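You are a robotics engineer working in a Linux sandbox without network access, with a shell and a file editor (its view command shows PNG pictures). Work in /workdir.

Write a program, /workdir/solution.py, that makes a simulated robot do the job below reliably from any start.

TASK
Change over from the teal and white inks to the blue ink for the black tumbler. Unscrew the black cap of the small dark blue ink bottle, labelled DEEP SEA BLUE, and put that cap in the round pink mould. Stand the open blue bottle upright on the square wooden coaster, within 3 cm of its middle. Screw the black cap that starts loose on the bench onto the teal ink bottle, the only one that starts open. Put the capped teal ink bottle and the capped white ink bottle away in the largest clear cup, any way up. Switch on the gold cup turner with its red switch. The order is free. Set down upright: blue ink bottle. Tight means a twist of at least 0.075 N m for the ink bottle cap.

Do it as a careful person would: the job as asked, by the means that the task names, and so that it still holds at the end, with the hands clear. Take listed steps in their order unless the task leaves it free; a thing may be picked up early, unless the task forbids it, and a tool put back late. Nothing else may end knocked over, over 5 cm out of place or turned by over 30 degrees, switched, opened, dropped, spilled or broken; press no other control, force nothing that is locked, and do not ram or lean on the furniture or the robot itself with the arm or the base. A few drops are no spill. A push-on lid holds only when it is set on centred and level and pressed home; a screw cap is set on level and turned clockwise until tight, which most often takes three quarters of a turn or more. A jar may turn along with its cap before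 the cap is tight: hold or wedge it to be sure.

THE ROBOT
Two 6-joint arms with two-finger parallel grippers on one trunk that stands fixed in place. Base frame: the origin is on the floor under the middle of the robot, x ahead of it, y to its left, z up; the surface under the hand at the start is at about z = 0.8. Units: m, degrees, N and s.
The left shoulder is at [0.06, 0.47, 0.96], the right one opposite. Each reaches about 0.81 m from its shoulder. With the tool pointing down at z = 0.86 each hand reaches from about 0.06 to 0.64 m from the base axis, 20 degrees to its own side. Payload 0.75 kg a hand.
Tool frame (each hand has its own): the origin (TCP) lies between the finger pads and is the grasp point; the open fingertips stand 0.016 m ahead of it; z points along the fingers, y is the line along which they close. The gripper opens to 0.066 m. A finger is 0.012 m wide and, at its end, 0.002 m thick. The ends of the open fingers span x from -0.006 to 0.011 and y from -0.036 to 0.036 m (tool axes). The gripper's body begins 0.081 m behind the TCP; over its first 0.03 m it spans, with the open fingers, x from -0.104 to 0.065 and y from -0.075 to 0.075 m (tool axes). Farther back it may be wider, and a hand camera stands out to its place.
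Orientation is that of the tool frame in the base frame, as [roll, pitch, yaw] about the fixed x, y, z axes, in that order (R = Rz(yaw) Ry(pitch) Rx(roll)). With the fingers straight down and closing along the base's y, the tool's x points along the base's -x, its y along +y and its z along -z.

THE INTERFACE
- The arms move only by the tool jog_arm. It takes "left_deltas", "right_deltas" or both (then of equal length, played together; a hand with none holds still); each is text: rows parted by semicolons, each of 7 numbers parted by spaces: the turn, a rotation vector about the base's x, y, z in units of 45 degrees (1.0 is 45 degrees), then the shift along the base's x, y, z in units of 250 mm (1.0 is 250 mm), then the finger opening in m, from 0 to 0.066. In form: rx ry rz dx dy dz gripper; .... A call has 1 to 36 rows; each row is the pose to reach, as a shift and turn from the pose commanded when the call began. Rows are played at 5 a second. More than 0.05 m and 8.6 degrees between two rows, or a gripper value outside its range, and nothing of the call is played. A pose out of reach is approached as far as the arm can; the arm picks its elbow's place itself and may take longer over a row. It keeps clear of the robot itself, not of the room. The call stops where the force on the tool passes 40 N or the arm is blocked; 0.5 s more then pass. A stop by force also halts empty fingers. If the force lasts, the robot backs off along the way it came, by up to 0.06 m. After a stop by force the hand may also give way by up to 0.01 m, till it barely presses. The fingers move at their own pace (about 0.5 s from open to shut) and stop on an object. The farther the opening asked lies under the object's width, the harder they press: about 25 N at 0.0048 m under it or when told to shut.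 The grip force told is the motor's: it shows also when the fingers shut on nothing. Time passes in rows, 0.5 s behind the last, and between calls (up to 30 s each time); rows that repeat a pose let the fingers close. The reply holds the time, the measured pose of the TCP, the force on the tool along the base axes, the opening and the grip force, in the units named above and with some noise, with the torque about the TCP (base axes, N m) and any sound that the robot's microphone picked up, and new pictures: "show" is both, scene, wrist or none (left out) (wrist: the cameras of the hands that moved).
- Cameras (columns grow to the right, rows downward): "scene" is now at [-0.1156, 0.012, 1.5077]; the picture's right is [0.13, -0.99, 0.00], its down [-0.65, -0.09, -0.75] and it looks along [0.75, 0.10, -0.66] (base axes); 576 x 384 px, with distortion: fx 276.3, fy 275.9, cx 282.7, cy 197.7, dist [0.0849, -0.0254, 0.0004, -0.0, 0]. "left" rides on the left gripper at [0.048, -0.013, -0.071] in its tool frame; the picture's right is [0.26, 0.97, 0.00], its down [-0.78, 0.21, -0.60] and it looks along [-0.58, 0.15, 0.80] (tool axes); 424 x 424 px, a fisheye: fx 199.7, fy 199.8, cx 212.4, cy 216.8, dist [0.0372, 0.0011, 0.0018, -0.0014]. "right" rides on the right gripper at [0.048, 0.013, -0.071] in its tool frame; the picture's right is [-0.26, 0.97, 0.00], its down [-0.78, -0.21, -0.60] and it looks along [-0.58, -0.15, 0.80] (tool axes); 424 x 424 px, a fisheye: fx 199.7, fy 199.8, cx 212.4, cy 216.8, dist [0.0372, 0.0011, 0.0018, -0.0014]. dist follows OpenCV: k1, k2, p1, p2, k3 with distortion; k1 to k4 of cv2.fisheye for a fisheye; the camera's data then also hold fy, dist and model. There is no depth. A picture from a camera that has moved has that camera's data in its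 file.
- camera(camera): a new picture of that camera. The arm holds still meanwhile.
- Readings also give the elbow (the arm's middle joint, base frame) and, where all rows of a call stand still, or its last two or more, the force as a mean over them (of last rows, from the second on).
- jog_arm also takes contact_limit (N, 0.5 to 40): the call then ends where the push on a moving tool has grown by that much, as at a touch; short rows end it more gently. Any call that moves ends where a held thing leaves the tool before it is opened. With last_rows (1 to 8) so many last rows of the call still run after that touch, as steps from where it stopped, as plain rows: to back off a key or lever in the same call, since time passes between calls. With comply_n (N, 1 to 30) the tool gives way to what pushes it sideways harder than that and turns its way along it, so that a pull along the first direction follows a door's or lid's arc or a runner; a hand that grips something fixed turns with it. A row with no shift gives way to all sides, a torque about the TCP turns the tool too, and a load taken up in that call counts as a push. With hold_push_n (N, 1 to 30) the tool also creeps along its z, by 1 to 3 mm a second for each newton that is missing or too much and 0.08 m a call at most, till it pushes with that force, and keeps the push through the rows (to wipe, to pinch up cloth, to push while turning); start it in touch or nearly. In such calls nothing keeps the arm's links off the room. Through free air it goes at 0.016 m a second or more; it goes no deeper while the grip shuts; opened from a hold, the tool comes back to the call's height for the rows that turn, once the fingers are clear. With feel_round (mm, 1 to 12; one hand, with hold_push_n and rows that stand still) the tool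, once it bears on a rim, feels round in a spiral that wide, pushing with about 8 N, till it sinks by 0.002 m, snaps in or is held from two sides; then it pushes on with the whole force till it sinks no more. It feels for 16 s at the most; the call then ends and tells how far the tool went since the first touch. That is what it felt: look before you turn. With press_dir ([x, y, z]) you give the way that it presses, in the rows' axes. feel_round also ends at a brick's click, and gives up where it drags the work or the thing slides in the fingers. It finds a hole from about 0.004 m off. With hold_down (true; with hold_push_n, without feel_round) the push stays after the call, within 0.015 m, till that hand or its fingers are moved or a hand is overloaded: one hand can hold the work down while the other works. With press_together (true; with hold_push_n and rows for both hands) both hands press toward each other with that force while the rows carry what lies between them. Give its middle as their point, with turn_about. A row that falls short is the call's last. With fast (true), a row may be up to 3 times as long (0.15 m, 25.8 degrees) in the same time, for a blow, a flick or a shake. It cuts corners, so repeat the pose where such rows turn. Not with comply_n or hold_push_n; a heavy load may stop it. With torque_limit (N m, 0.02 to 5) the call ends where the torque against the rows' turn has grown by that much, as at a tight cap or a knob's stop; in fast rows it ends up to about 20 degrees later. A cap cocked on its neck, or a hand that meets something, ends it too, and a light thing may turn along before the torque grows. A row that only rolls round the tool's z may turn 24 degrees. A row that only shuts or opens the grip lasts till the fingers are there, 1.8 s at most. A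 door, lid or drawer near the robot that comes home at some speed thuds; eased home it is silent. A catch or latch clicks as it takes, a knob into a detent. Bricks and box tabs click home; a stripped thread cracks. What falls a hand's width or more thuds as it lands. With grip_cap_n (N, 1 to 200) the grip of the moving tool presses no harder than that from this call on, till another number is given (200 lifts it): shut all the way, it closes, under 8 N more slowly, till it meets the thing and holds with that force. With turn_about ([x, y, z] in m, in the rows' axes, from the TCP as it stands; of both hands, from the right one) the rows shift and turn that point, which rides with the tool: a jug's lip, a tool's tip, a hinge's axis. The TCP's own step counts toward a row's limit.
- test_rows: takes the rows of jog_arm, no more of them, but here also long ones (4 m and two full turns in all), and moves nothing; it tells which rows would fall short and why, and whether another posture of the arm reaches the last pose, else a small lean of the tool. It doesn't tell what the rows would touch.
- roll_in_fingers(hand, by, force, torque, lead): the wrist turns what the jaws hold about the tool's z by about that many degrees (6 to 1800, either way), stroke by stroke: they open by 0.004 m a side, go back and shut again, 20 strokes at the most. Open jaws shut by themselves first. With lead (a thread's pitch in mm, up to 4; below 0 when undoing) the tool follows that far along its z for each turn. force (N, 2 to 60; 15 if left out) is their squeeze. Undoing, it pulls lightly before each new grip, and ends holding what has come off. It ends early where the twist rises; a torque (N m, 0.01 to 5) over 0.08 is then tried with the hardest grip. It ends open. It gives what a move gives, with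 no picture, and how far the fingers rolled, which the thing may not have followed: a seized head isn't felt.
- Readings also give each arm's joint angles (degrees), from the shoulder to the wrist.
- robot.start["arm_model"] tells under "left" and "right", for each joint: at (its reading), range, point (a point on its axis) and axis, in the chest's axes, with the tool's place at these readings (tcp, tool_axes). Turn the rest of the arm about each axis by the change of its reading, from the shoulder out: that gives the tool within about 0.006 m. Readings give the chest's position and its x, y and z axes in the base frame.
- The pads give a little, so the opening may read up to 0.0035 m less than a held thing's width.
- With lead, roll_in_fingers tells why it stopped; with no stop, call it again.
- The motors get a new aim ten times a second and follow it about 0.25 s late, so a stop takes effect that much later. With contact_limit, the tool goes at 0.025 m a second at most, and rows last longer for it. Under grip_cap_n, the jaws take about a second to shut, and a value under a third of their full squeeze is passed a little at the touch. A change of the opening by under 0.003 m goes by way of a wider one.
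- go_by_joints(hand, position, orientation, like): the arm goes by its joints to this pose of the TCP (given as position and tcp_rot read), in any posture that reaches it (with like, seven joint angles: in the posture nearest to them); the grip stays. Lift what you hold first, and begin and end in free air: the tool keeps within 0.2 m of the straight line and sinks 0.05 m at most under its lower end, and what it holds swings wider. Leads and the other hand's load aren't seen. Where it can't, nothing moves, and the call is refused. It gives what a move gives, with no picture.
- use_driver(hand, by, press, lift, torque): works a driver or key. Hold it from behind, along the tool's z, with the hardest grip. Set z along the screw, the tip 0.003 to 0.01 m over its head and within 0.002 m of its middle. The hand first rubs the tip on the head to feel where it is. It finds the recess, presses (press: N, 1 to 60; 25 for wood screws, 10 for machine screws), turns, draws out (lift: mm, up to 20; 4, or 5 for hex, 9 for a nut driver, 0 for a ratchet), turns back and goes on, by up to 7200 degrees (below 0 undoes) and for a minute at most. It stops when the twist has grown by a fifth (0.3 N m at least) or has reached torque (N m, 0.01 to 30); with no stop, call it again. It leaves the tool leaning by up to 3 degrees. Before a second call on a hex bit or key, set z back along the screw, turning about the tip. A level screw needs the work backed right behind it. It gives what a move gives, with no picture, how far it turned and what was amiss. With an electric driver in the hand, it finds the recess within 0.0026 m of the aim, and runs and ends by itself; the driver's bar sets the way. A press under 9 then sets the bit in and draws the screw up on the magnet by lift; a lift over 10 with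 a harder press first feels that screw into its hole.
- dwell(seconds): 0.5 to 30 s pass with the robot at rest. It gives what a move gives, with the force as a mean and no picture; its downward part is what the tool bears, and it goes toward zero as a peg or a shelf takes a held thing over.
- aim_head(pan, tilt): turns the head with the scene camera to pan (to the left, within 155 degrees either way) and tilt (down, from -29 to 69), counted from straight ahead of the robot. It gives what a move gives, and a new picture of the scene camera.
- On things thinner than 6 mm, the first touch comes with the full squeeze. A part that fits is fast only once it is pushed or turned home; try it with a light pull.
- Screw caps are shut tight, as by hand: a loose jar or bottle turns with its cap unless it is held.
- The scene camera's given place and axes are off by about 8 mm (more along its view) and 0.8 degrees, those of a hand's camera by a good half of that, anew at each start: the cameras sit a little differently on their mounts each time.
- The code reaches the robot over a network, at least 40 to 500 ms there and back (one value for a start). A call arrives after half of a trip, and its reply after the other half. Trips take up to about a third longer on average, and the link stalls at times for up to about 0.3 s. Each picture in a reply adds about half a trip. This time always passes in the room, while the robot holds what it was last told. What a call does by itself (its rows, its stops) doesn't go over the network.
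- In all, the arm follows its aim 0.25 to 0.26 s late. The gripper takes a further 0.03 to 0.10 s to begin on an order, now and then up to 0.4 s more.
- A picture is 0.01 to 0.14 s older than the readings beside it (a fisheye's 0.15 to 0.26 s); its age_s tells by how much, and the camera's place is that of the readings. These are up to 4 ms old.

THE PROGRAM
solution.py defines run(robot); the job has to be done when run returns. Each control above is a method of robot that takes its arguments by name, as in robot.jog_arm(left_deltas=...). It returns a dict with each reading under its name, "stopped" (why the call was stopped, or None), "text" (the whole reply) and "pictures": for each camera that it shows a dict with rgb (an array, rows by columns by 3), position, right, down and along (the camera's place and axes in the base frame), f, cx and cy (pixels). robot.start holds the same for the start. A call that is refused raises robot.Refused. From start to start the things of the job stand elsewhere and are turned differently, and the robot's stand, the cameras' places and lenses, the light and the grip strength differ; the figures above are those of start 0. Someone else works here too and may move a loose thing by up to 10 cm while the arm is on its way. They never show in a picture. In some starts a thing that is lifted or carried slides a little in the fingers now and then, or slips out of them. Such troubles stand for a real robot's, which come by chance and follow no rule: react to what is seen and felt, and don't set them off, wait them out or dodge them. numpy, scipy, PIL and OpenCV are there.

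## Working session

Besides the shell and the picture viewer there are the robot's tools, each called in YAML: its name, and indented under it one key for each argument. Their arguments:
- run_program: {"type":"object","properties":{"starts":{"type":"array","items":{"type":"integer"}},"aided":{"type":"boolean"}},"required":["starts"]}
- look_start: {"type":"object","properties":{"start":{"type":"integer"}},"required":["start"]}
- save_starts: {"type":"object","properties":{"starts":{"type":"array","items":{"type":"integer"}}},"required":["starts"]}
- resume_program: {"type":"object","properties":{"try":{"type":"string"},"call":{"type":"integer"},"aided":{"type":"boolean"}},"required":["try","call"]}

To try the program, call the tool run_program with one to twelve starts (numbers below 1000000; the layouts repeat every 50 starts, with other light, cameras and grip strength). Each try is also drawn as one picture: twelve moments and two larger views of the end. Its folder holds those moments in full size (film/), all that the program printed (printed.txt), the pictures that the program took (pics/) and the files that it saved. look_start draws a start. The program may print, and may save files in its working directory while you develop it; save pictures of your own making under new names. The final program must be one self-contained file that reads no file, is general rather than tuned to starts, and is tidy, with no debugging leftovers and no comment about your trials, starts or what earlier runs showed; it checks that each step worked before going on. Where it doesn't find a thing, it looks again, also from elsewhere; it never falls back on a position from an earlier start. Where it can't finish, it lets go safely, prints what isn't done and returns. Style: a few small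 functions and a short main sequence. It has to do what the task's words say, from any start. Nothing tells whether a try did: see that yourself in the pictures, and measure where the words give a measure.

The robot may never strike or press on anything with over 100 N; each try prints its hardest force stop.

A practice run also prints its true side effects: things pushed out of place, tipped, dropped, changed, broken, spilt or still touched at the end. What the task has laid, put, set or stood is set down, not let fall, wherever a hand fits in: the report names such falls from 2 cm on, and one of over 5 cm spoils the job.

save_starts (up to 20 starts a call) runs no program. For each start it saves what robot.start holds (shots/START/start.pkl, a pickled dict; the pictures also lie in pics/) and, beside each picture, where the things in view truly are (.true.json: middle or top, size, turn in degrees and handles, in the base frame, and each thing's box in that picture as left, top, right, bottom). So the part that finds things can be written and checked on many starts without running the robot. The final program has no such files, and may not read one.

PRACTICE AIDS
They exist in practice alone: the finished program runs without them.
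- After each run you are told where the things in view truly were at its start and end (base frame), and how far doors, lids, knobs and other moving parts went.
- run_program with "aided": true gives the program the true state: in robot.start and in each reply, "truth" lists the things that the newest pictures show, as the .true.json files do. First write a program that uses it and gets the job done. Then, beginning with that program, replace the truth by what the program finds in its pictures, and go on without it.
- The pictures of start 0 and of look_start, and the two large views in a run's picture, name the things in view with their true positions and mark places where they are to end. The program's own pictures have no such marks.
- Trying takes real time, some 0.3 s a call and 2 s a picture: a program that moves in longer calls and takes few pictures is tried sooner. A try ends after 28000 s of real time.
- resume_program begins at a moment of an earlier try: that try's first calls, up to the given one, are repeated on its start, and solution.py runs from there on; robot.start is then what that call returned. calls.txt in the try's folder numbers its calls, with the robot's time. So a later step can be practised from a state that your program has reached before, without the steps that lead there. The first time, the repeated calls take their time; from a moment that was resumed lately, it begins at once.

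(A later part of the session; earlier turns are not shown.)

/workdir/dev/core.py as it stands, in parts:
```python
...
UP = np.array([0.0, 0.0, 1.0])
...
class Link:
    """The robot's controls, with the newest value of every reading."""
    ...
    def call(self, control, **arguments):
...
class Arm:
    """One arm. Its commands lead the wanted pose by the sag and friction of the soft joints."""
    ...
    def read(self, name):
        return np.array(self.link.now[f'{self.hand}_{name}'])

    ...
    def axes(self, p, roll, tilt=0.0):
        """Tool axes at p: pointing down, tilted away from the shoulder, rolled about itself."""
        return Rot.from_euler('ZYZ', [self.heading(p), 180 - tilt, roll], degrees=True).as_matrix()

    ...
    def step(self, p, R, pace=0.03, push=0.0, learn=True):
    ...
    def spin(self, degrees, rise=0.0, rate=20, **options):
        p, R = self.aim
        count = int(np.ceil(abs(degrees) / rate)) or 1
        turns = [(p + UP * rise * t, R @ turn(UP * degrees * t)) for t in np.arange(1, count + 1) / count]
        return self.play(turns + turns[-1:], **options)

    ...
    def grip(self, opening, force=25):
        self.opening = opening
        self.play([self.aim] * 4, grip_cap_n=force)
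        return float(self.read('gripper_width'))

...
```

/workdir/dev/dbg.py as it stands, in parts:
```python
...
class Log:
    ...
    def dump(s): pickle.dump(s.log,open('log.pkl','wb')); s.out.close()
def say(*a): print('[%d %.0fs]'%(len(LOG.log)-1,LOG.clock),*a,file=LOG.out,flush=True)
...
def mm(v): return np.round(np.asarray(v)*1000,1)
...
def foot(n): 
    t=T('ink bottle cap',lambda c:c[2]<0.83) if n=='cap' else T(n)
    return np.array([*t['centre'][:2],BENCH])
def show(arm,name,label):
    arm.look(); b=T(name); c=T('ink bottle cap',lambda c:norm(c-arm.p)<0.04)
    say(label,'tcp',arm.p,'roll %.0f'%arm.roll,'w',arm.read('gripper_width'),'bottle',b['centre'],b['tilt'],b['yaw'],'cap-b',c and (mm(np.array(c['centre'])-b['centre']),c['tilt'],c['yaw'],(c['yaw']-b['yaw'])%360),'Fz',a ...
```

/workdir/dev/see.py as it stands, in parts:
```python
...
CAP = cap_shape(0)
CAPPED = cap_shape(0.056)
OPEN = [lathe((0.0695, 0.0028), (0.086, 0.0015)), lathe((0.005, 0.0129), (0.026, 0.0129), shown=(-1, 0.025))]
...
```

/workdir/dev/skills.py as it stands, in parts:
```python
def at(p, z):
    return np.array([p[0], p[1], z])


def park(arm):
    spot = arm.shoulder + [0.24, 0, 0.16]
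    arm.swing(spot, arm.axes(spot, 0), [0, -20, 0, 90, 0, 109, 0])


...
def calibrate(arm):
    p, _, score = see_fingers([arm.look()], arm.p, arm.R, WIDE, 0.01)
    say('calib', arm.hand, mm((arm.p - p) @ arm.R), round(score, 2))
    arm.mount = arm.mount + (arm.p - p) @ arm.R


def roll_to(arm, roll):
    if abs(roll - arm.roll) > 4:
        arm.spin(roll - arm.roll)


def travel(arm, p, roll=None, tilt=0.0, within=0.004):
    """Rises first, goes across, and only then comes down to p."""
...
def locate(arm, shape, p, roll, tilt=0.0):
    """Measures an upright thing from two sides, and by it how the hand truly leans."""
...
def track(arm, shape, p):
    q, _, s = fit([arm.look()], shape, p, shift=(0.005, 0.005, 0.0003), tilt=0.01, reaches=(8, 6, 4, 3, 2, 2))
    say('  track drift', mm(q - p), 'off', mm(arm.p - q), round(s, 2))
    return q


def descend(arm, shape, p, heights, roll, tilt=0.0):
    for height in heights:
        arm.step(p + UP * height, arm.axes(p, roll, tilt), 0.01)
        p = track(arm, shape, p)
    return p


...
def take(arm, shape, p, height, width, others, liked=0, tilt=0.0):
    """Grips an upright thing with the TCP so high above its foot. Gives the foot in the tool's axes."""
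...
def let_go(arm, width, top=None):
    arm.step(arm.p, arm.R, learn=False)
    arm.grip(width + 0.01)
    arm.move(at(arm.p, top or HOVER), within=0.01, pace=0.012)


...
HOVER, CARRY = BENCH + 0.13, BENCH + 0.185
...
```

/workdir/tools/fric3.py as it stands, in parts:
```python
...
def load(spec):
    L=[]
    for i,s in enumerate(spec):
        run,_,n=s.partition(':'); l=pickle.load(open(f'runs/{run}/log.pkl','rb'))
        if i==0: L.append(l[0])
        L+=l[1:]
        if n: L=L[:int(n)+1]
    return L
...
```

```bash
cd /workdir && cat dev/core.py dev/see.py
```

```text
import warnings

import cv2
import numpy as np
from scipy.spatial.transform import Rotation as Rot

BENCH = 0.8
UP = np.array([0.0, 0.0, 1.0])
WIDE = 0.066

WRIST, REACH = 0.2, 0.585
JOINTS = [0, 1, 3, 4, 5, 6]
STIFFNESS = np.array([43, 265, 227, 10, 37, 10.4])
SLACK = np.radians([0.13, 0.4, 0.4, 0.08, 0.13, 0.12])
SAG = np.radians([0, -0.1, -0.38, 0, 0, 0])


class Trouble(Exception):
    """A step did not work."""


def norm(v):
    return np.linalg.norm(v, axis=-1)


def turn(vector):
    """Rotation matrix of a rotation vector in degrees."""
    return Rot.from_rotvec(vector, degrees=True).as_matrix()


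def angle(a, b):
    """Rotation vector in radians that takes the axes b to the axes a."""
    return Rot.from_matrix(a @ b.T).as_rotvec()


class Link:
    """The robot's controls, with the newest value of every reading."""

    def __init__(self, robot):
        self.robot, self.now = robot, dict(robot.start)

    def call(self, control, **arguments):
        try:
            reply = getattr(self.robot, control)(**arguments)
        except self.robot.Refused as refusal:
            raise Trouble(f'{control} was refused: {refusal}')
        self.now.update(reply)
        return reply


class Arm:
    """One arm. Its commands lead the wanted pose by the sag and friction of the soft joints."""

    def __init__(self, link, hand):
        self.link, self.hand = link, hand
        model, chest = link.now['arm_model'][hand], link.now['chest position']
        self.zero = np.radians(model['at'])[JOINTS]
        self.points = np.array(model['point'])[JOINTS] + chest
        self.hinges = np.array(model['axis'])[JOINTS]
        self.hinges /= norm(self.hinges)[:, None]
        self.tool = np.array(model['tcp']) + chest, Rot.from_matrix(np.array(model['tool_axes']).T).as_matrix()
        self.shoulder = self.points[1]
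        self.slack, self.sag = SLACK.copy(), SAG.copy()
        self.lean = np.eye(3)
        self.aim, self.opening = (self.p, self.R), WIDE
        self.mount = (link.now['pictures'][hand]['position'] - self.p) @ self.R

    def read(self, name):
        return np.array(self.link.now[f'{self.hand}_{name}'])

    @property
    def p(self):
        return self.read('position')

    @property
    def R(self):
        return self.lean @ Rot.from_euler('xyz', self.read('tcp_rot'), degrees=True).as_matrix()

    @property
    def q(self):
        return self.solve(self.p, self.R, np.radians(self.read('joint angles'))[JOINTS])

    @property
    def roll(self):
        """The wrist's turn about the tool's z, clockwise seen from behind."""
        return np.degrees(self.q[5]) * np.sign(self.hinges[5] @ self.tool[1][:, 2])

    def span(self, p):
        return norm((p - self.shoulder)[:2])

    def heading(self, p):
        return np.degrees(np.arctan2(*(p - self.shoulder)[1::-1]))

    def tilt_for(self, p):
        """The least tilt away from the shoulder with which the tool reaches p."""
        tilts = np.radians(np.arange(61))
        wrist = np.hypot(self.span(p) - WRIST * np.sin(tilts), p[2] - self.shoulder[2] + WRIST * np.cos(tilts))
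        if wrist.min() > REACH:
            raise Trouble(f'a place is out of the {self.hand} arm\'s reach')
        return float(np.argmax(wrist <= REACH))

    def axes(self, p, roll, tilt=0.0):
        """Tool axes at p: pointing down, tilted away from the shoulder, rolled about itself."""
        return Rot.from_euler('ZYZ', [self.heading(p), 180 - tilt, roll], degrees=True).as_matrix()

    def forward(self, q):
        R, t, hinges, points = np.eye(3), np.zeros(3), [], []
        for hinge, point, Q in zip(self.hinges, self.points, turn(self.hinges * np.degrees(q - self.zero)[:, None])):
            hinges.append(R @ hinge)
            points.append(R @ point + t)
            t, R = t + R @ (point - Q @ point), R @ Q
        p = R @ self.tool[0] + t
        return p, R @ self.tool[1], np.vstack([np.cross(hinges, p - points).T, np.transpose(hinges)])

    def solve(self, p, R, q):
        for _ in range(30):
            p0, R0, J = self.forward(q)
            error = np.r_[p - p0, angle(self.lean.T @ R, R0)]
            if np.abs(error).max() < 1e-6:
                break
            step = np.linalg.solve(J.T @ J + 1e-6 * np.eye(6), J.T @ error)
            q = q + step * min(1, 0.3 / np.abs(step).max())
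        return q

    def lead(self, q, way, push=0.0):
        """The command that brings joints going this way to q, where the tool pushes down with so many newtons."""
        p, R, J = self.forward(q)
        load = np.radians([0, self.span(p - WRIST * R[:, 2]), 0, 0, 0, 0])
        return self.forward(q + self.sag - 2.7 * load + way * (self.slack + 1.7 * load) - push * J[2] / STIFFNESS)[:2]

    def play(self, poses, **options):
        p0, R0 = self.aim
        rows = [[*np.degrees(angle(R, R0)) / 45, *(p - p0) / 0.25, self.opening] for p, R in poses]
        options[self.hand + '_deltas'] = '; '.join(' '.join(f'{v:.6f}' for v in row) for row in rows)
        reply = self.link.call('jog_arm', **options)
        self.aim = self.lead(self.q, 0) if reply['stopped'] else poses[-1]
        return reply

    def step(self, p, R, pace=0.03, push=0.0, learn=True):
        p0, R0, path = self.p, self.R, [self.q]
        shift, twist = p - p0, np.degrees(angle(R, R0))
        count = int(np.clip(np.ceil(max(norm(shift) / pace, norm(twist) / 6)), 1, 32))
        for t in np.arange(1, count + 1) / count:
            path.append(self.solve(p0 + t * shift, turn(t * twist) @ R0, path[-1]))
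        poses, way = [], np.zeros(6)
        for i, q in enumerate(path):
            ahead = (path[min(i + 2, count)] - path[max(min(i - 1, count - 3), 0)]) / np.radians(0.05)
            way = way + np.clip(np.clip(ahead, -1, 1) - way, -0.7, 0.7)
            poses.append(self.lead(q, way, push * (i > 0)))
        way = np.clip(ahead, -1, 1)
        poses += [self.lead(q, way, push)] * 2 + [self.lead(q, way * (1 if push else 0.3), push)]
        if self.play(poses)['stopped']:
            raise Trouble(f'the {self.hand} arm was stopped on its way')
        miss = (q - self.q) * (np.abs(way) == 1) / 4
        if learn and np.abs(miss).max() < np.radians(0.3):
            self.sag = np.clip(self.sag + miss, SAG - SLACK, SAG + SLACK)
            self.slack = np.clip(self.slack + miss * way, 0.2 * SLACK, 2 * SLACK)

    def move(self, p, R=None, within=0.003, tries=3, pace=0.03):
        R = self.R if R is None else R
        for _ in range(tries):
            self.step(p, R, pace)
            if norm(self.p - p) < within and norm(angle(self.R, R)) < 0.015:
                break

    def spin(self, degrees, rise=0.0, rate=20, **options):
        p, R = self.aim
        count = int(np.ceil(abs(degrees) / rate)) or 1
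        turns = [(p + UP * rise * t, R @ turn(UP * degrees * t)) for t in np.arange(1, count + 1) / count]
        return self.play(turns + turns[-1:], **options)

    def swing(self, p, R, like):
        """Goes by the joints, for a change of posture in free air."""
        R = self.lean.T @ R
        with warnings.catch_warnings():
            warnings.simplefilter('ignore')
            orientation = Rot.from_matrix(R).as_euler('xyz', degrees=True).tolist()
        self.link.call('go_by_joints', hand=self.hand, position=p.tolist(), orientation=orientation, like=like)
        self.aim = p, R

    def grip(self, opening, force=25):
        self.opening = opening
        self.play([self.aim] * 4, grip_cap_n=force)
        return float(self.read('gripper_width'))

    def look(self):
        view = View(self.link.call('camera', camera=self.hand)['pictures'][self.hand])
        view.position, view.axes = self.p + self.R @ self.mount, self.lean @ view.axes
        return view


class View:
    """A picture with its camera."""

    def __init__(self, picture):
        self.rgb = picture['rgb'].astype(np.float32)
        self.grey = self.rgb.mean(2)
        self.position = np.array(picture['position'])
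        self.axes = Rot.from_matrix(np.transpose([picture['right'], picture['down'], picture['along']])).as_matrix()
        self.focus = np.array([picture['f'], picture.get('fy', picture['f'])])
        self.middle = np.array([picture['cx'], picture['cy']])
        self.dist = np.array(picture['dist'], float)

    def project(self, points):
        local = (points - self.position) @ self.axes
        radius = norm(local[..., :2]) + 1e-12
        if len(self.dist) == 4:
            t, terms = np.arctan2(radius, local[..., 2]), self.dist[::-1]
        else:
            t, terms = np.minimum(radius / np.maximum(local[..., 2], 1e-6), 1.6), self.dist[[4, 1, 0]]
        return local[..., :2] * (t * np.polyval([*terms, 1], t * t) / radius)[..., None] * self.focus + self.middle

    def slide(self, p, pixels, axes=np.eye(3)):
        """Where p gets to along the first two of these axes when its image moves by so many pixels."""
        goal = self.project(p) + pixels
        for _ in range(3):
            uv = self.project(p + 1e-4 * np.eye(3, 3, -1) @ axes.T)
            p = p + axes[:, :2] @ np.linalg.lstsq((uv[1:] - uv[0]).T / 1e-4, goal - uv[0], rcond=None)[0]
        return p


def sample(image, uv):
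    uv = uv.astype(np.float32)
    return cv2.remap(image, uv[..., 0], uv[..., 1], cv2.INTER_CUBIC)


def lathe(*rings, shown=(-1, 1)):
    """A convex part from rings (height, radius), and the heights between which its outline shows."""
    a = np.linspace(0, 2 * np.pi, 32, endpoint=False)
    return np.vstack([np.c_[r * np.cos(a), r * np.sin(a), np.full(32, z)] for z, r in rings]), shown


def cap_shape(z):
    return [lathe((z, 0.0105), (z + 0.013, 0.0105), (z + 0.016, 0.007)),
            lathe((z + 0.016, 0.0056), (z + 0.033, 0.0051), (z + 0.034, 0.0047))]


def finger_shape(opening):
    corners = np.array([[8.3, 0, 16], [-1.3, 0, 16], [8.3, 1.2, 16], [-1.3, 1.2, 16],
                        [12, 0, -20], [-8.7, 0, -20], [16.7, 12.9, -20], [-5, 12.9, -20]]) / 1000
    return [((corners + [0, opening / 2, 0]) * [1, side, 1], (-0.008, 1)) for side in (1, -1)]


CAP = cap_shape(0)
CAPPED = cap_shape(0.056)
OPEN = [lathe((0.0695, 0.0028), (0.086, 0.0015)), lathe((0.005, 0.0129), (0.026, 0.0129), shown=(-1, 0.025))]


def outline(view, shape, p, R, spacing=1.5):
    """Points along a shape's silhouette, in its own frame, with their outward normals in the picture."""
    flat = [view.project(p + corners @ R.T).astype(np.float32) for corners, _ in shape]
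    hulls = [cv2.convexHull(uv, returnPoints=False)[:, 0] for uv in flat]
    points, normals = [], []
    for i, (corners, (low, high)) in enumerate(shape):
        ring = np.r_[hulls[i], hulls[i][0]]
        sides = np.diff(flat[i][ring], axis=0)
        lengths = norm(sides) + 1e-9
        at = np.interp(np.arange(0, lengths.sum(), spacing), np.r_[0, lengths.cumsum()], np.arange(len(ring)))
        k = np.minimum(at.astype(int), len(ring) - 2)
        P = corners[ring[k]] + (at - k)[:, None] * (corners[ring[k + 1]] - corners[ring[k]])
        keep = (P[:, 2] >= low) & (P[:, 2] <= high)
        for j in set(range(len(shape))) - {i}:
            other = flat[j][hulls[j]]
            keep &= [cv2.pointPolygonTest(other, uv, True) < -0.5 for uv in view.project(p + P @ R.T).tolist()]
        points.append(P[keep])
        normals.append((sides[k, ::-1] * [1, -1] / lengths[k, None])[keep])
    return np.vstack(points), np.vstack(normals)


def edges(view, uv, normals, reach):
    """How far along each normal the picture goes from dark to bright (px), and how clearly (0 to 1)."""
    t = np.arange(-reach - 1.5, reach + 1.6, 0.5)
    grey = sample(view.grey, uv[:, None] + normals[:, None] * t[:, None])
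    rise, t = (grey[:, 4:] - grey[:, :-4]) / (grey.max(1, keepdims=True) + 30), t[2:-2]
    k = 1 + np.argmax((rise * np.exp(-0.5 * (t / reach) ** 2))[:, 1:-1], axis=1)
    a, b, c = (rise[np.arange(len(k)), k + i] for i in (-1, 0, 1))
    return t[k] - 0.2 + 0.25 * np.clip((c - a) / np.maximum(2 * b - a - c, 1e-6), -2, 2), np.clip(b / 0.25, 0, 1)


def fit(views, shape, p, R=np.eye(3), shift=0.02, tilt=(4, 4, 0.01), reaches=(5, 4, 3, 2, 2)):
    """Moves a dark shape onto its silhouette. Gives its place, its axes and the share of its outline that shows.

    shift (m) and tilt (degrees) tell how unsure the given pose is, along and about its own axes."""
    firm = 0.7 / np.r_[np.broadcast_to(shift, 3), np.broadcast_to(tilt, 3)]
    x = np.zeros(6)

    def pose(y):
        return p + R @ y[:3], R @ turn(y[3:])

    for reach in reaches:
        found = []
        for view in views:
            P, normals = outline(view, shape, *pose(x))
            if len(P) < 8:
                return p, R, 0.0
            uv = np.array([view.project(q + P @ Q.T) for q, Q in map(pose, x + 1e-5 * np.eye(7, 6, -1))])
            found.append(np.c_[((uv[1:] - uv[0]) * normals).sum(2).T / 1e-5, np.transpose(edges(view, uv[0], normals, reach))])
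        found = np.vstack(found)
        J, gap, clear, step = found[:, :6], found[:, 6], found[:, 7], np.zeros(6)
        for scale in np.array([1, 0.6, 0.4, 0.25]) * reach:
            weighted = J.T * (clear / (1 + ((gap - J @ step) / scale) ** 2)) ** 2
            step = np.linalg.solve(weighted @ J + np.diag(firm ** 2), weighted @ gap - firm ** 2 * x)
        x = x + step
    return *pose(x), float(np.mean(clear * (np.abs(gap - J @ step) < 1)))


def match(view, shape, p, R=np.eye(3), span=16):
    """Slides a shape's outline over the picture. Gives the best shift in pixels and how well it matches there."""
    P, normals = outline(view, shape, p, R, spacing=2)
    if len(P) < 8:
        return np.zeros(2), 0.0
    shifts = np.mgrid[-span:span + 1, -span:span + 1].reshape(2, -1).T
    uv = view.project(p + P @ R.T) + shifts[:, None]
    inside, outside = sample(view.grey, uv - 1.5 * normals), sample(view.grey, uv + 1.5 * normals)
    scores = np.clip((outside - inside) / (outside + 30) / 0.3, -0.5, 1).mean(1)
    return shifts[scores.argmax()], scores.max()
```

```bash
cd /workdir && cat dev/dbg.py dev/skills.py dev/e12.py; cat tools/lab.py; cat tools/data.py
```

```text
import pickle, time
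np.set_printoptions(precision=4,suppress=True,linewidth=200)
class Log:
    def __init__(s,robot):
        s.robot=robot; s.start=robot.start; s.Refused=robot.Refused; s.log=[('start',{},robot.start)]; s.out=open('debug.txt','w'); s.clock=0
        global LOG; LOG=s
    def __getattr__(s,name):
        def f(**k):
            r=getattr(s.robot,name)(**k); s.log.append((name,k,r)); s.clock=r.get('clock',s.clock)
            if r.get('stopped'): say('STOP',name,r['stopped'])
            for key in r:
                if 'sound' in key or 'heard' in key: say('SOUND',key,r[key])
            return r
        return f
    def dump(s): pickle.dump(s.log,open('log.pkl','wb')); s.out.close()
def say(*a): print('[%d %.0fs]'%(len(LOG.log)-1,LOG.clock),*a,file=LOG.out,flush=True)
def tag(t,**k): LOG.log[-1][1].update(tag=t,**k)
def mm(v): return np.round(np.asarray(v)*1000,1)
def T(n,near=None):
    for nm,k,r in LOG.log[::-1]:
        c=[t for t in r.get('truth',[]) if t['name']==n and (near is None or near(np.array(t['centre'])))]
        if c: return c[0]
def foot(n): 
    t=T('ink bottle cap',lambda c:c[2]<0.83) if n=='cap' else T(n)
    return np.array([*t['centre'][:2],BENCH])
def show(arm,name,label):
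    arm.look(); b=T(name); c=T('ink bottle cap',lambda c:norm(c-arm.p)<0.04)
    say(label,'tcp',arm.p,'roll %.0f'%arm.roll,'w',arm.read('gripper_width'),'bottle',b['centre'],b['tilt'],b['yaw'],'cap-b',c and (mm(np.array(c['centre'])-b['centre']),c['tilt'],c['yaw'],(c['yaw']-b['yaw'])%360),'Fz',arm.read('ft_force')[2],'Mz',arm.read('moment')[2])

def at(p, z):
    return np.array([p[0], p[1], z])


def park(arm):
    spot = arm.shoulder + [0.24, 0, 0.16]
    arm.swing(spot, arm.axes(spot, 0), [0, -20, 0, 90, 0, 109, 0])


def see_fingers(views, p, R, opening, tilt):
    """Where a hand that is read at p, R shows in these views."""
    shape, tips = finger_shape(opening), R[:, 2] * 0.01
    pixels, _ = match(views[0], shape, p, R, span=26)
    p = views[0].slide(p + tips, pixels, views[0].axes) - tips
    p, R, _ = fit(views[:1], shape, p, R, 0.01, 0.01, (10, 8, 6, 4))
    return fit(views, shape, p, R, 0.01, tilt, (10, 8, 6, 4, 3, 2, 2))


def calibrate(arm):
    p, _, score = see_fingers([arm.look()], arm.p, arm.R, WIDE, 0.01)
    say('calib', arm.hand, mm((arm.p - p) @ arm.R), round(score, 2))
    arm.mount = arm.mount + (arm.p - p) @ arm.R


def roll_to(arm, roll):
    if abs(roll - arm.roll) > 4:
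        arm.spin(roll - arm.roll)


def travel(arm, p, roll=None, tilt=0.0, within=0.004):
    """Rises first, goes across, and only then comes down to p."""
    height = max(p[2], min(arm.p[2], CARRY))
    for spot in (at(arm.p, height), at(p, height), p):
        if norm(spot - arm.p) > 0.008 or spot is p:
            arm.move(spot, arm.axes(spot, arm.roll, max(tilt, arm.tilt_for(spot))), within if spot is p else 0.015, 2)
    if roll is not None:
        roll_to(arm, roll)


def locate(arm, shape, p, roll, tilt=0.0):
    """Measures an upright thing from two sides, and by it how the hand truly leans."""
    travel(arm, at(p, HOVER), roll - np.copysign(90, roll), tilt)
    views = [arm.look()]
    roll_to(arm, roll)
    views.append(arm.look())
    top = UP * shape[0][0][:, 2].mean()
    pixels, s0 = match(views[0], shape, p, span=25)
    p, R, s1 = fit(views[:1], shape, views[0].slide(p + top, pixels) - top, shift=(0.02, 0.02, 0.002), tilt=(2, 2, 0.01))
    p, R, s2 = fit(views, shape, p, R, reaches=(10, 8, 6, 4, 3, 2, 2))
    arm.lean = R.T @ arm.lean
    p = arm.p + R.T @ (p - arm.p)
    say('locate', p, 'lean', Rot.from_matrix(arm.lean).as_rotvec(degrees=True).round(1), 'scores', round(s0, 2), round(s1, 2), round(s2, 2))
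    return p


def track(arm, shape, p):
    q, _, s = fit([arm.look()], shape, p, shift=(0.005, 0.005, 0.0003), tilt=0.01, reaches=(8, 6, 4, 3, 2, 2))
    say('  track drift', mm(q - p), 'off', mm(arm.p - q), round(s, 2))
    return q


def descend(arm, shape, p, heights, roll, tilt=0.0):
    for height in heights:
        arm.step(p + UP * height, arm.axes(p, roll, tilt), 0.01)
        p = track(arm, shape, p)
    return p


def free_roll(arm, p, opening, others, liked=0):
    """The roll at which the fingers at p keep farthest from the other things."""
    hand = np.array([[x, side * (opening / 2 + y), z] for side in (1, -1) for z, xs, ys in FINGER_BULK for x in xs for y in ys])

    def room(roll):
        points = p + hand @ arm.axes(p, roll).T
        gaps = [(norm((points - q)[:, :2]) - radius)[points[:, 2] < BENCH + top + 0.008] for q, radius, top in others]
        return np.hstack([0.02, *gaps]).min() - 1e-5 * abs(roll - liked)
    return max(range(-160, 161, 10), key=room)


def take(arm, shape, p, height, width, others, liked=0, tilt=0.0):
    """Grips an upright thing with the TCP so high above its foot. Gives the foot in the tool's axes."""
    opening = width + 0.016
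    roll = free_roll(arm, p + UP * height, opening, others, liked)
    arm.grip(WIDE)
    p = locate(arm, shape, p, roll, tilt)
    arm.grip(opening)
    p = descend(arm, shape, p, height + np.array([0.035, 0.012, 0.004, 0]), roll, tilt)
    held = (p - arm.p) @ arm.R * [1, 0, 1]
    say('take roll', roll, 'width', arm.grip(0), 'held', mm(held))
    return held


def touch_down(arm, p, R):
    """Lowers the tool to p and on until it is borne."""
    arm.step(p + UP * 0.012, R)
    for depth in (0.004, 0.009, 0.014, 0.019):
        arm.step(p - UP * depth, R, 0.005, learn=False)
        say('  touch', depth, mm(arm.p - p))
        if arm.p[2] > p[2] - depth + 0.0025:
            return
    raise Trouble('no touch')


def let_go(arm, width, top=None):
    arm.step(arm.p, arm.R, learn=False)
    arm.grip(width + 0.01)
    arm.move(at(arm.p, top or HOVER), within=0.01, pace=0.012)


def hand_over(turner, holder, held):
    """Brings the bottle up between the arms, where the other hand takes it by the body."""
    side = np.sign(turner.shoulder[1])
    travel(turner, np.array([0.32, 0.1 * side, 1.045]), -60 * side)
    body = turner.p + turner.R @ held + UP * 0.027
    want = holder.axes(body, 0, 90)
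    body = body + want[:, 2] * 0.005 - want[:, 0] * -0.002
    holder.grip(WIDE)
    holder.swing(body - want[:, 2] * 0.085, want, [abs(holder.heading(body)), 0, 0, 130, 0, -40, 0])
    holder.move(body - want[:, 2] * 0.06, want)
    views = [turner.look()]; tag('hold_a')
    roll_to(turner, -125 * side)
    views.append(turner.look()); tag('hold_b')
    p, R, score = see_fingers(views, holder.p, holder.R, WIDE, 4)
    say('holder seen', mm(p - holder.p), np.degrees(angle(R, holder.R)).round(1), round(score, 2))
    offset, want = p - holder.p, holder.R @ R.T @ want
    roll_to(turner, -160 * side)
    holder.move(body - offset, want, within=0.0015, pace=0.015)
    p, R, score = fit([turner.look()], finger_shape(WIDE), holder.p + offset, R, 0.003, 0.01); tag('hold_c')
    say('holder there', mm(p - body), round(score, 2), 'width', holder.grip(0))


def hand_back(holder):
    holder.grip(WIDE)
    holder.move(holder.p - holder.R[:, 2] * 0.09, within=0.02, pace=0.02)
    park(holder)


HOVER, CARRY = BENCH + 0.13, BENCH + 0.185
FINGER_BULK = [(0.016, (-0.006, 0.011), (0, 0.003)), (-0.005, (-0.007, 0.014), (0, 0.009)), (-0.02, (-0.009, 0.018), (0, 0.014)),
               (-0.045, (-0.015, 0.035), (0, 0.026)), (-0.07, (-0.02, 0.04, 0.07), (-0.01, 0.03))]

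def obstacles(skip):
    out=[]
    for n,r,t in [('teal ink bottle',.014,.09),('blue ink bottle',.014,.09),('white ink bottle',.014,.09),('large mixing cup',.042,.09)]:
        if n!=skip: out.append((foot(n),r,t))
    return out
def run(robot):
    robot=Log(robot); link=Link(robot); L,Rt=Arm(link,'left'),Arm(link,'right')
    try:
        park(L); park(Rt); link.call('aim_head',pan=0,tilt=52); calibrate(L); calibrate(Rt)
        teal='teal ink bottle'; blue='blue ink bottle'
        t0=locate(L,OPEN,foot(teal),-160); L.step(t0+UP*0.135,L.axes(t0,-160)); t0=track(L,OPEN,t0); L.grip(0.04); lean=L.lean
        drift=descend(L,OPEN,t0,(0.11,0.092),-160)-t0; say('drift',mm(drift))
        held=take(L,CAP,foot('cap'),0.0195,0.021,obstacles(''),-160)
        travel(L,at(L.p,HOVER)); L.lean=lean; travel(L,t0+UP*0.145,-160); L.step(t0+UP*0.135,L.axes(t0,-160))
        t=track(L,OPEN,t0)+drift; R=L.axes(t,-160)
        for h in (0.092,0.076):
            goal=t+UP*h-R@held; L.step(goal,R,0.005); say('rim',h,mm(L.p-goal))
        goal=t+UP*0.059-R@held; L.step(goal,R,0.004,push=4,learn=False); show(L,teal,f'push miss {mm(L.p-goal)}')
        L.spin(320,-0.003); show(L,teal,'spun')
        held=(t-L.p)@L.R*[0,0,1]
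        L.step(L.p+UP*0.01,L.R,learn=False)
        hand_over(L,Rt,held); show(L,teal,'held')
        for i in range(16):
            L.spin(20,rate=10); show(L,teal,'turn holderM %s'%Rt.read('moment')[2])
        hand_back(Rt); show(L,teal,'back')
    finally: robot.dump()
import sys,pickle,glob
sys.path.insert(0,'/workdir/tools')
from mont import mont
import os
exec(''.join(open('/workdir/dev/'+f).read() for f in ('core.py','see.py')))
np.set_printoptions(precision=4,suppress=True,linewidth=200)
def mm(v): return np.round(np.asarray(v)*1000,1)
class Fake:
    def __init__(s,start): s.now=dict(start)
def replay(run):
    """yields (i,name,args,reply,link,arms)"""
    L=pickle.load(open(f'/workdir/runs/{run}/log.pkl','rb')); link=Fake(L[0][2]); arms={h:Arm(link,h) for h in('left','right')}
    for i,(n,k,r) in enumerate(L):
        link.now.update(r); yield i,n,k,r,link,arms
def bgr(v,gamma=0.8): return (255*(np.clip(v.rgb[:,:,::-1],0,255)/255.)**gamma).astype(np.uint8)
def draw(v,shape,p,R,half=45,k=4,centre=None,gamma=0.7):
    P,n=outline(v,shape,p,R); uv=v.project(p+P@R.T); d,w=edges(v,uv,n,2)
    c=np.clip(np.round((uv.min(0)+uv.max(0))/2 if centre is None else centre),0,600).astype(int)
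    hx,hy=np.broadcast_to(half,2)
    im=cv2.copyMakeBorder(bgr(v,gamma),400,800,400,800,0)[c[1]+400-hy:c[1]+400+hy,c[0]+400-hx:c[0]+400+hx]
    im=cv2.resize(im,None,fx=k,fy=k,interpolation=cv2.INTER_CUBIC)
    for u,a,b in zip(uv,d,w):
        q=((u-c+[hx,hy]+.5)*k-.5); cv2.circle(im,tuple(int(round(x)) for x in q),1,(0,255,0) if abs(a)<1 and b>.4 else (0,0,255),-1)
    return im
def label(im,t): cv2.putText(im,str(t),(4,14),0,.5,(0,255,255)); return im
def handview(arm,r):
    v=View(r['pictures'][arm.hand]); v.position,v.axes=arm.p+arm.R@arm.mount,arm.lean@v.axes; return v
def calib(arm,view):
    shape=finger_shape(WIDE); px,sc=match(view,shape,arm.p,arm.R,20)
    p,_,score=fit([view],shape,view.slide(arm.p,px,arm.R),arm.R,0.01,0.01,(10,8,6,4,3,2,2))
    arm.mount=arm.mount+(arm.p-p)@arm.R
import pickle,glob,cv2,numpy as np,sys
sys.path.insert(0,'/workdir/tools')
from mont import mont
from scipy.spatial.transform import Rotation as Rot
def shots(run):
    L=pickle.load(open(f'/workdir/runs/{run}/log.pkl','rb')); now={}; out={}; known={}
    for i,(n,k,r) in enumerate(L):
        now.update(r)
        for t in r.get('truth',[]):
            nm=t['name']
            if nm=='ink bottle cap':
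                if t['centre'][2]<0.83: nm='cap'
                else: continue
            known[nm]=t
        if 'tag' in k:
            c=k.get('camera','scene'); tag=k['tag']+('_'+c[0] if k['tag']=='survey' else '')
            out[tag]=dict(pic=r['pictures'][c],cam=c,now=dict(now),truth=dict(known),i=i)
    return out
def bgr(s): return s['pic']['rgb'][:,:,::-1].copy()
```

View /workdir/runs/015_start26/film.png

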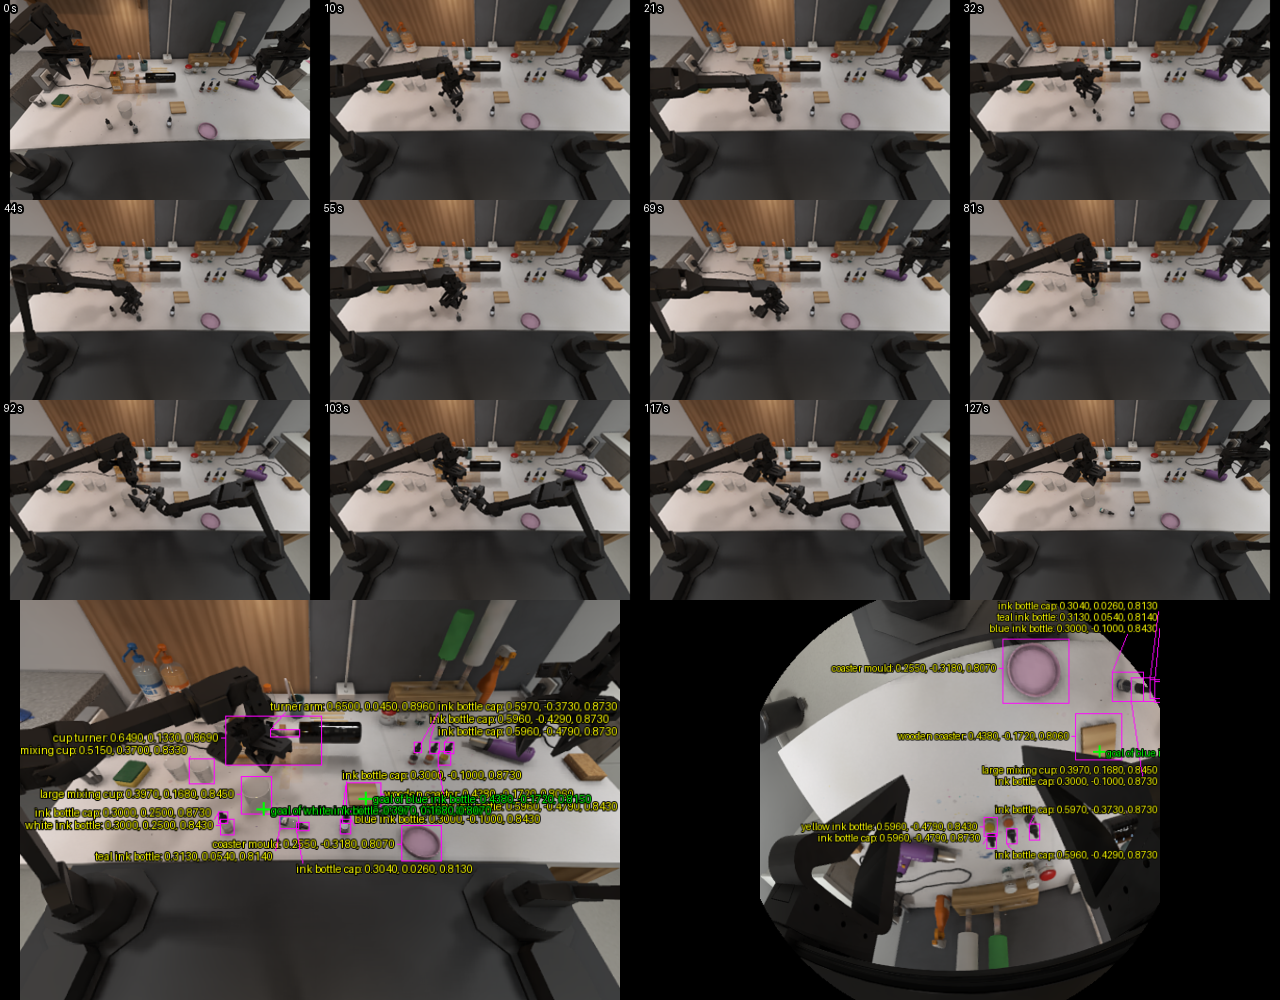

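```bash
cd /workdir; cat tools/mont.py; ls runs/015_start26 runs/015_start26/pics | head -80; nproc
```

```text
import sys,cv2,numpy as np
def mont(files,out,cols=3,scale=1.0):
    ims=[cv2.imread(f) if isinstance(f,str) else f for f in files]
    ims=[cv2.resize(i,None,fx=scale,fy=scale,interpolation=cv2.INTER_CUBIC) for i in ims]
    h=max(i.shape[0] for i in ims);w=max(i.shape[1] for i in ims)
    rows=(len(ims)+cols-1)//cols
    M=np.zeros((rows*h,cols*w,3),np.uint8)
    for k,i in enumerate(ims):
        M[k//cols*h:k//cols*h+i.shape[0],k%cols*w:k%cols*w+i.shape[1]]=i
    cv2.imwrite(out,M)
if __name__=='__main__':
    mont(sys.argv[4:],sys.argv[1],int(sys.argv[2]),float(sys.argv[3]))
runs/015_start26:
calls.txt
debug.txt
film
film.png
log.pkl
pics
printed.txt
solution.py

runs/015_start26/pics:
000_left.json
000_left.png
000_right.json
000_right.png
000_scene.json
000_scene.png
003_scene.json
003_scene.png
004_left.json
004_left.png
005_right.json
005_right.png
011_left.json
011_left.png
014_left.json
014_left.png
016_left.json
016_left.png
020_left.json
020_left.png
022_left.json
022_left.png
030_left.json
030_left.png
032_left.json
032_left.png
036_left.json
036_left.png
038_left.json
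038_left.png
040_left.json
040_left.png
043_left.json
043_left.png
054_left.json
054_left.png
059_left.json
059_left.png
062_left.json
062_left.png
074_left.json
074_left.png
076_left.json
076_left.png
080_left.json
080_left.png
082_left.json
082_left.png
084_left.json
084_left.png
086_left.json
086_left.png
089_left.json
089_left.png
091_left.json
091_left.png
093_left.json
093_left.png
095_left.json
095_left.png
098_left.json
098_left.png
100_left.json
100_left.png
102_left.json
102_left.png
104_left.json
104_left.png
106_left.json
2
```

```bash
cd /workdir
python3 - <<'E'
import pickle,glob
for f in sorted(glob.glob('runs/*/log.pkl')):
    try: L=pickle.load(open(f,'rb'))
    except Exception as e: continue
    g=[(round(r.get(h+'_gripper_force',0),1),r.get(h+'_gripper_width'),k.get('grip_cap_n')) for n,k,r in L for h in('left','right') if r.get(h+'_gripper_force',0)>5 and r.get(h+'_gripper_width',0)>.005]
    if g: print(f,max(g,key=lambda x:x[0]))
E
cat > dev/e13.py <<'E'

def obstacles(skip):
    out=[]
    for n,r,t in [('teal ink bottle',.014,.09),('blue ink bottle',.014,.09),('white ink bottle',.014,.09),('large mixing cup',.042,.09)]:
        if n!=skip: out.append((foot(n),r,t))
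    return out
def run(robot):
    robot=Log(robot); link=Link(robot); L,Rt=Arm(link,'left'),Arm(link,'right')
    try:
        park(L); park(Rt); link.call('aim_head',pan=0,tilt=52); calibrate(L); calibrate(Rt)
        teal='teal ink bottle'; blue='blue ink bottle'
        held=take(Rt,CAPPED,foot(blue),0.0755,0.021,obstacles(blue),150)
        say('grip force',Rt.read('gripper_force'))
        p,R=Rt.p,Rt.R; show(Rt,blue,'gripped')
        for push in (10,15,20,25):
            Rt.step(p,Rt.R,push=push,learn=False); show(Rt,blue,f'push {push}')
            for i in range(2):
                Rt.spin(-25,rate=10); show(Rt,blue,'  turned')
        Rt.step(Rt.p,Rt.R,learn=False); show(Rt,blue,'eased')
        let_go(Rt,0.021); show(Rt,blue,'let go'); park(Rt)
        t0=locate(L,OPEN,foot(teal),-160); L.step(t0+UP*0.135,L.axes(t0,-160)); t0=track(L,OPEN,t0); L.grip(0.04); lean=L.lean
        drift=descend(L,OPEN,t0,(0.11,0.092),-160)-t0; say('drift',mm(drift))
        held=take(L,CAP,foot('cap'),0.0195,0.021,obstacles(''),-160)
        say('grip force',L.read('gripper_force'))
        travel(L,at(L.p,HOVER)); L.lean=lean; travel(L,t0+UP*0.145,-160); L.step(t0+UP*0.135,L.axes(t0,-160))
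        t=track(L,OPEN,t0)+drift; R=L.axes(t,-160)
        for h in (0.092,0.076):
            goal=t+UP*h-R@held; L.step(goal,R,0.005); say('rim',h,mm(L.p-goal))
        goal=t+UP*0.059-R@held; L.step(goal,R,0.004,push=8,learn=False); show(L,teal,f'push miss {mm(L.p-goal)}')
        L.spin(290,-0.0025); show(L,teal,'spun')
        L.step(L.p,L.R,learn=False); L.grip(0.036); roll_to(L,-160); show(L,teal,'back'); L.grip(0); show(L,teal,'regrip')
        L.step(L.p,L.R,push=20,learn=False); show(L,teal,'push 20')
        for i in range(10):
            L.spin(20,rate=10); show(L,teal,'turn')
        L.step(L.p,L.R,learn=False); let_go(L,0.021); show(L,teal,'let go')
    finally: robot.dump()
E
sed -i 's/def grip(self, opening, force=25)/def grip(self, opening, force=200)/' dev/core.py
cat dev/core.py dev/see.py dev/dbg.py dev/skills.py dev/e13.py > solution.py
```

```text
runs/006_start2/log.pkl (28.0, 0.0199, None)
runs/007_start2/log.pkl (27.7, 0.0239, None)
runs/008_start2/log.pkl (27.8, 0.0236, None)
runs/009_start2/log.pkl (27.6, 0.0199, None)
runs/010_start2/log.pkl (27.4, 0.02, None)
runs/013_start0/log.pkl (25.4, 0.0205, None)
runs/013_start26/log.pkl (21.2, 0.0172, None)
runs/013_start5/log.pkl (23.0, 0.0199, None)
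runs/014_start0/log.pkl (25.4, 0.0202, None)
runs/014_start26/log.pkl (21.9, 0.0202, None)
runs/014_start50/log.pkl (23.2, 0.0207, None)
runs/014_start76/log.pkl (23.0, 0.0202, None)
runs/015_start26/log.pkl (21.6, 0.0207, None)
runs/015_start76/log.pkl (23.4, 0.0204, None)
```

run_program:
  starts: [26,5]
  aided: true

```text
start 26: the program ran to its end; ended at 153 s after 134 calls; force stops 0; side effects: none; picture: runs/016_start26/film.png
truly, at the start (base frame, m): blue ink bottle middle [0.3, -0.1, 0.843], turned -90.0 degrees; coaster mould middle [0.255, -0.318, 0.807], turned 136.0 degrees; wooden coaster middle [0.438, -0.172, 0.806], turned -89.0 degrees; teal ink bottle middle [0.266, 0.098, 0.843], turned 150.0 degrees; large mixing cup middle [0.394, 0.165, 0.845], turned -173.0 degrees; white ink bottle middle [0.3, 0.25, 0.843], turned -90.0 degrees; turner switch middle [0.65, 0.254, 0.941], turned to -12.0 degrees (shut -12.0, open 12.0); ink bottle cap middle [0.3, 0.25, 0.873], turned -90.0 degrees; ink bottle cap middle [0.32, 0.13, 0.817], turned -90.0 degrees; mixing cup middle [0.515, 0.37, 0.833], turned -94.0 degrees; ink bottle cap middle [0.596, -0.479, 0.873], turned -91.0 degrees; ink bottle cap middle [0.596, -0.429, 0.873], turned -69.0 degrees; ink bottle cap middle [0.597, -0.373, 0.873], turned -89.0 degrees; mixing cup middle [0.525, 0.455, 0.833], turned -108.0 degrees; drive socket middle [0.65, 0.203, 0.896], turned to 0.0 degrees (shut 0.0, open 360.0); yellow ink bottle middle [0.596, -0.479, 0.843], turned -91.0 degrees
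truly, at the end (base frame, m): blue ink bottle middle [0.299, -0.104, 0.843], turned 101.0 degrees; coaster mould middle [0.255, -0.318, 0.807], turned 136.0 degrees; wooden coaster middle [0.438, -0.172, 0.806], turned -89.0 degrees; teal ink bottle middle [0.26, 0.103, 0.843], turned 14.0 degrees; large mixing cup middle [0.396, 0.167, 0.845], turned -172.0 degrees; white ink bottle middle [0.3, 0.25, 0.843], turned -90.0 degrees; turner switch middle [0.65, 0.254, 0.941], turned to -12.0 degrees (shut -12.0, open 12.0); ink bottle cap middle [0.26, 0.103, 0.873], turned -171.0 degrees; ink bottle cap middle [0.3, 0.25, 0.873], turned -90.0 degrees; ink bottle cap middle [0.299, -0.104, 0.873], turned 101.0 degrees; mixing cup middle [0.515, 0.37, 0.833], turned -94.0 degrees; ink bottle cap middle [0.596, -0.479, 0.873], turned -91.0 degrees; ink bottle cap middle [0.596, -0.429, 0.873], turned -69.0 degrees; ink bottle cap middle [0.597, -0.373, 0.873], turned -89.0 degrees; drive socket middle [0.65, 0.203, 0.896], turned to 0.0 degrees (shut 0.0, open 360.0); cup turner middle [0.649, 0.133, 0.869], turned -90.0 degrees
truly, parts that move: turner switch turns from -12 (shut) to 12 (open) degrees: -12 at the start, -12 to -12 on the way, -12 at the end; drive socket turns from 0 (shut) to 360 (open) degrees: 0 at the start, 0 to 0 on the way, 0 at the end

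start 5: the program ran to its end; ended at 189 s after 136 calls; force stops 0; side effects: none; picture: runs/016_start5/film.png
truly, at the start (base frame, m): blue ink bottle middle [0.3, -0.15, 0.843], turned -90.0 degrees; coaster mould middle [0.281, -0.427, 0.807], turned -15.0 degrees; wooden coaster middle [0.338, -0.241, 0.806], turned -87.0 degrees; teal ink bottle middle [0.424, -0.134, 0.843], turned 148.0 degrees; large mixing cup middle [0.33, 0.274, 0.845], turned 4.0 degrees; white ink bottle middle [0.3, 0.2, 0.843], turned -90.0 degrees; turner switch middle [0.65, 0.204, 0.941], turned to -12.0 degrees (shut -12.0, open 12.0); ink bottle cap middle [0.3, -0.15, 0.873], turned -90.0 degrees; ink bottle cap middle [0.3, 0.2, 0.873], turned -90.0 degrees; ink bottle cap middle [0.32, 0.08, 0.817], turned -90.0 degrees
truly, at the end (base frame, m): blue ink bottle middle [0.299, -0.151, 0.843], turned 102.0 degrees; coaster mould middle [0.281, -0.427, 0.807], turned -15.0 degrees; wooden coaster middle [0.338, -0.241, 0.806], turned -87.0 degrees; teal ink bottle middle [0.424, -0.134, 0.843], turned 148.0 degrees; large mixing cup middle [0.33, 0.274, 0.845], turned 4.0 degrees; white ink bottle middle [0.3, 0.2, 0.843], turned -90.0 degrees; turner switch middle [0.65, 0.204, 0.941], turned to -12.0 degrees (shut -12.0, open 12.0); ink bottle cap middle [0.418, -0.021, 0.809], turned -108.0 degrees; ink bottle cap middle [0.299, -0.151, 0.873], turned 102.0 degrees; ink bottle cap middle [0.3, 0.2, 0.873], turned -90.0 degrees; turner arm middle [0.65, -0.005, 0.896], turned 90.0 degrees; black tumbler middle [0.65, -0.115, 0.895], turned 90.0 degrees; cup turner middle [0.649, 0.083, 0.869], turned -90.0 degrees; drive socket middle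 [0.65, 0.153, 0.896], turned to 0.0 degrees (shut 0.0, open 360.0); parchment sheet middle [0.665, -0.161, 0.801], its own corners [[0.502, 0.022, 0.8], [0.524, -0.362, 0.805], [0.829, -0.344, 0.805], [0.806, 0.04, 0.8]], 100% lying open; mixing cup middle [0.515, 0.32, 0.833], turned -94.0 degrees
truly, parts that move: turner switch turns from -12 (shut) to 12 (open) degrees: -12 at the start, -12 to -12 on the way, -12 at the end; drive socket turns from 0 (shut) to 360 (open) degrees: 0 at the start, 0 to 0 on the way, 0 at the end
```

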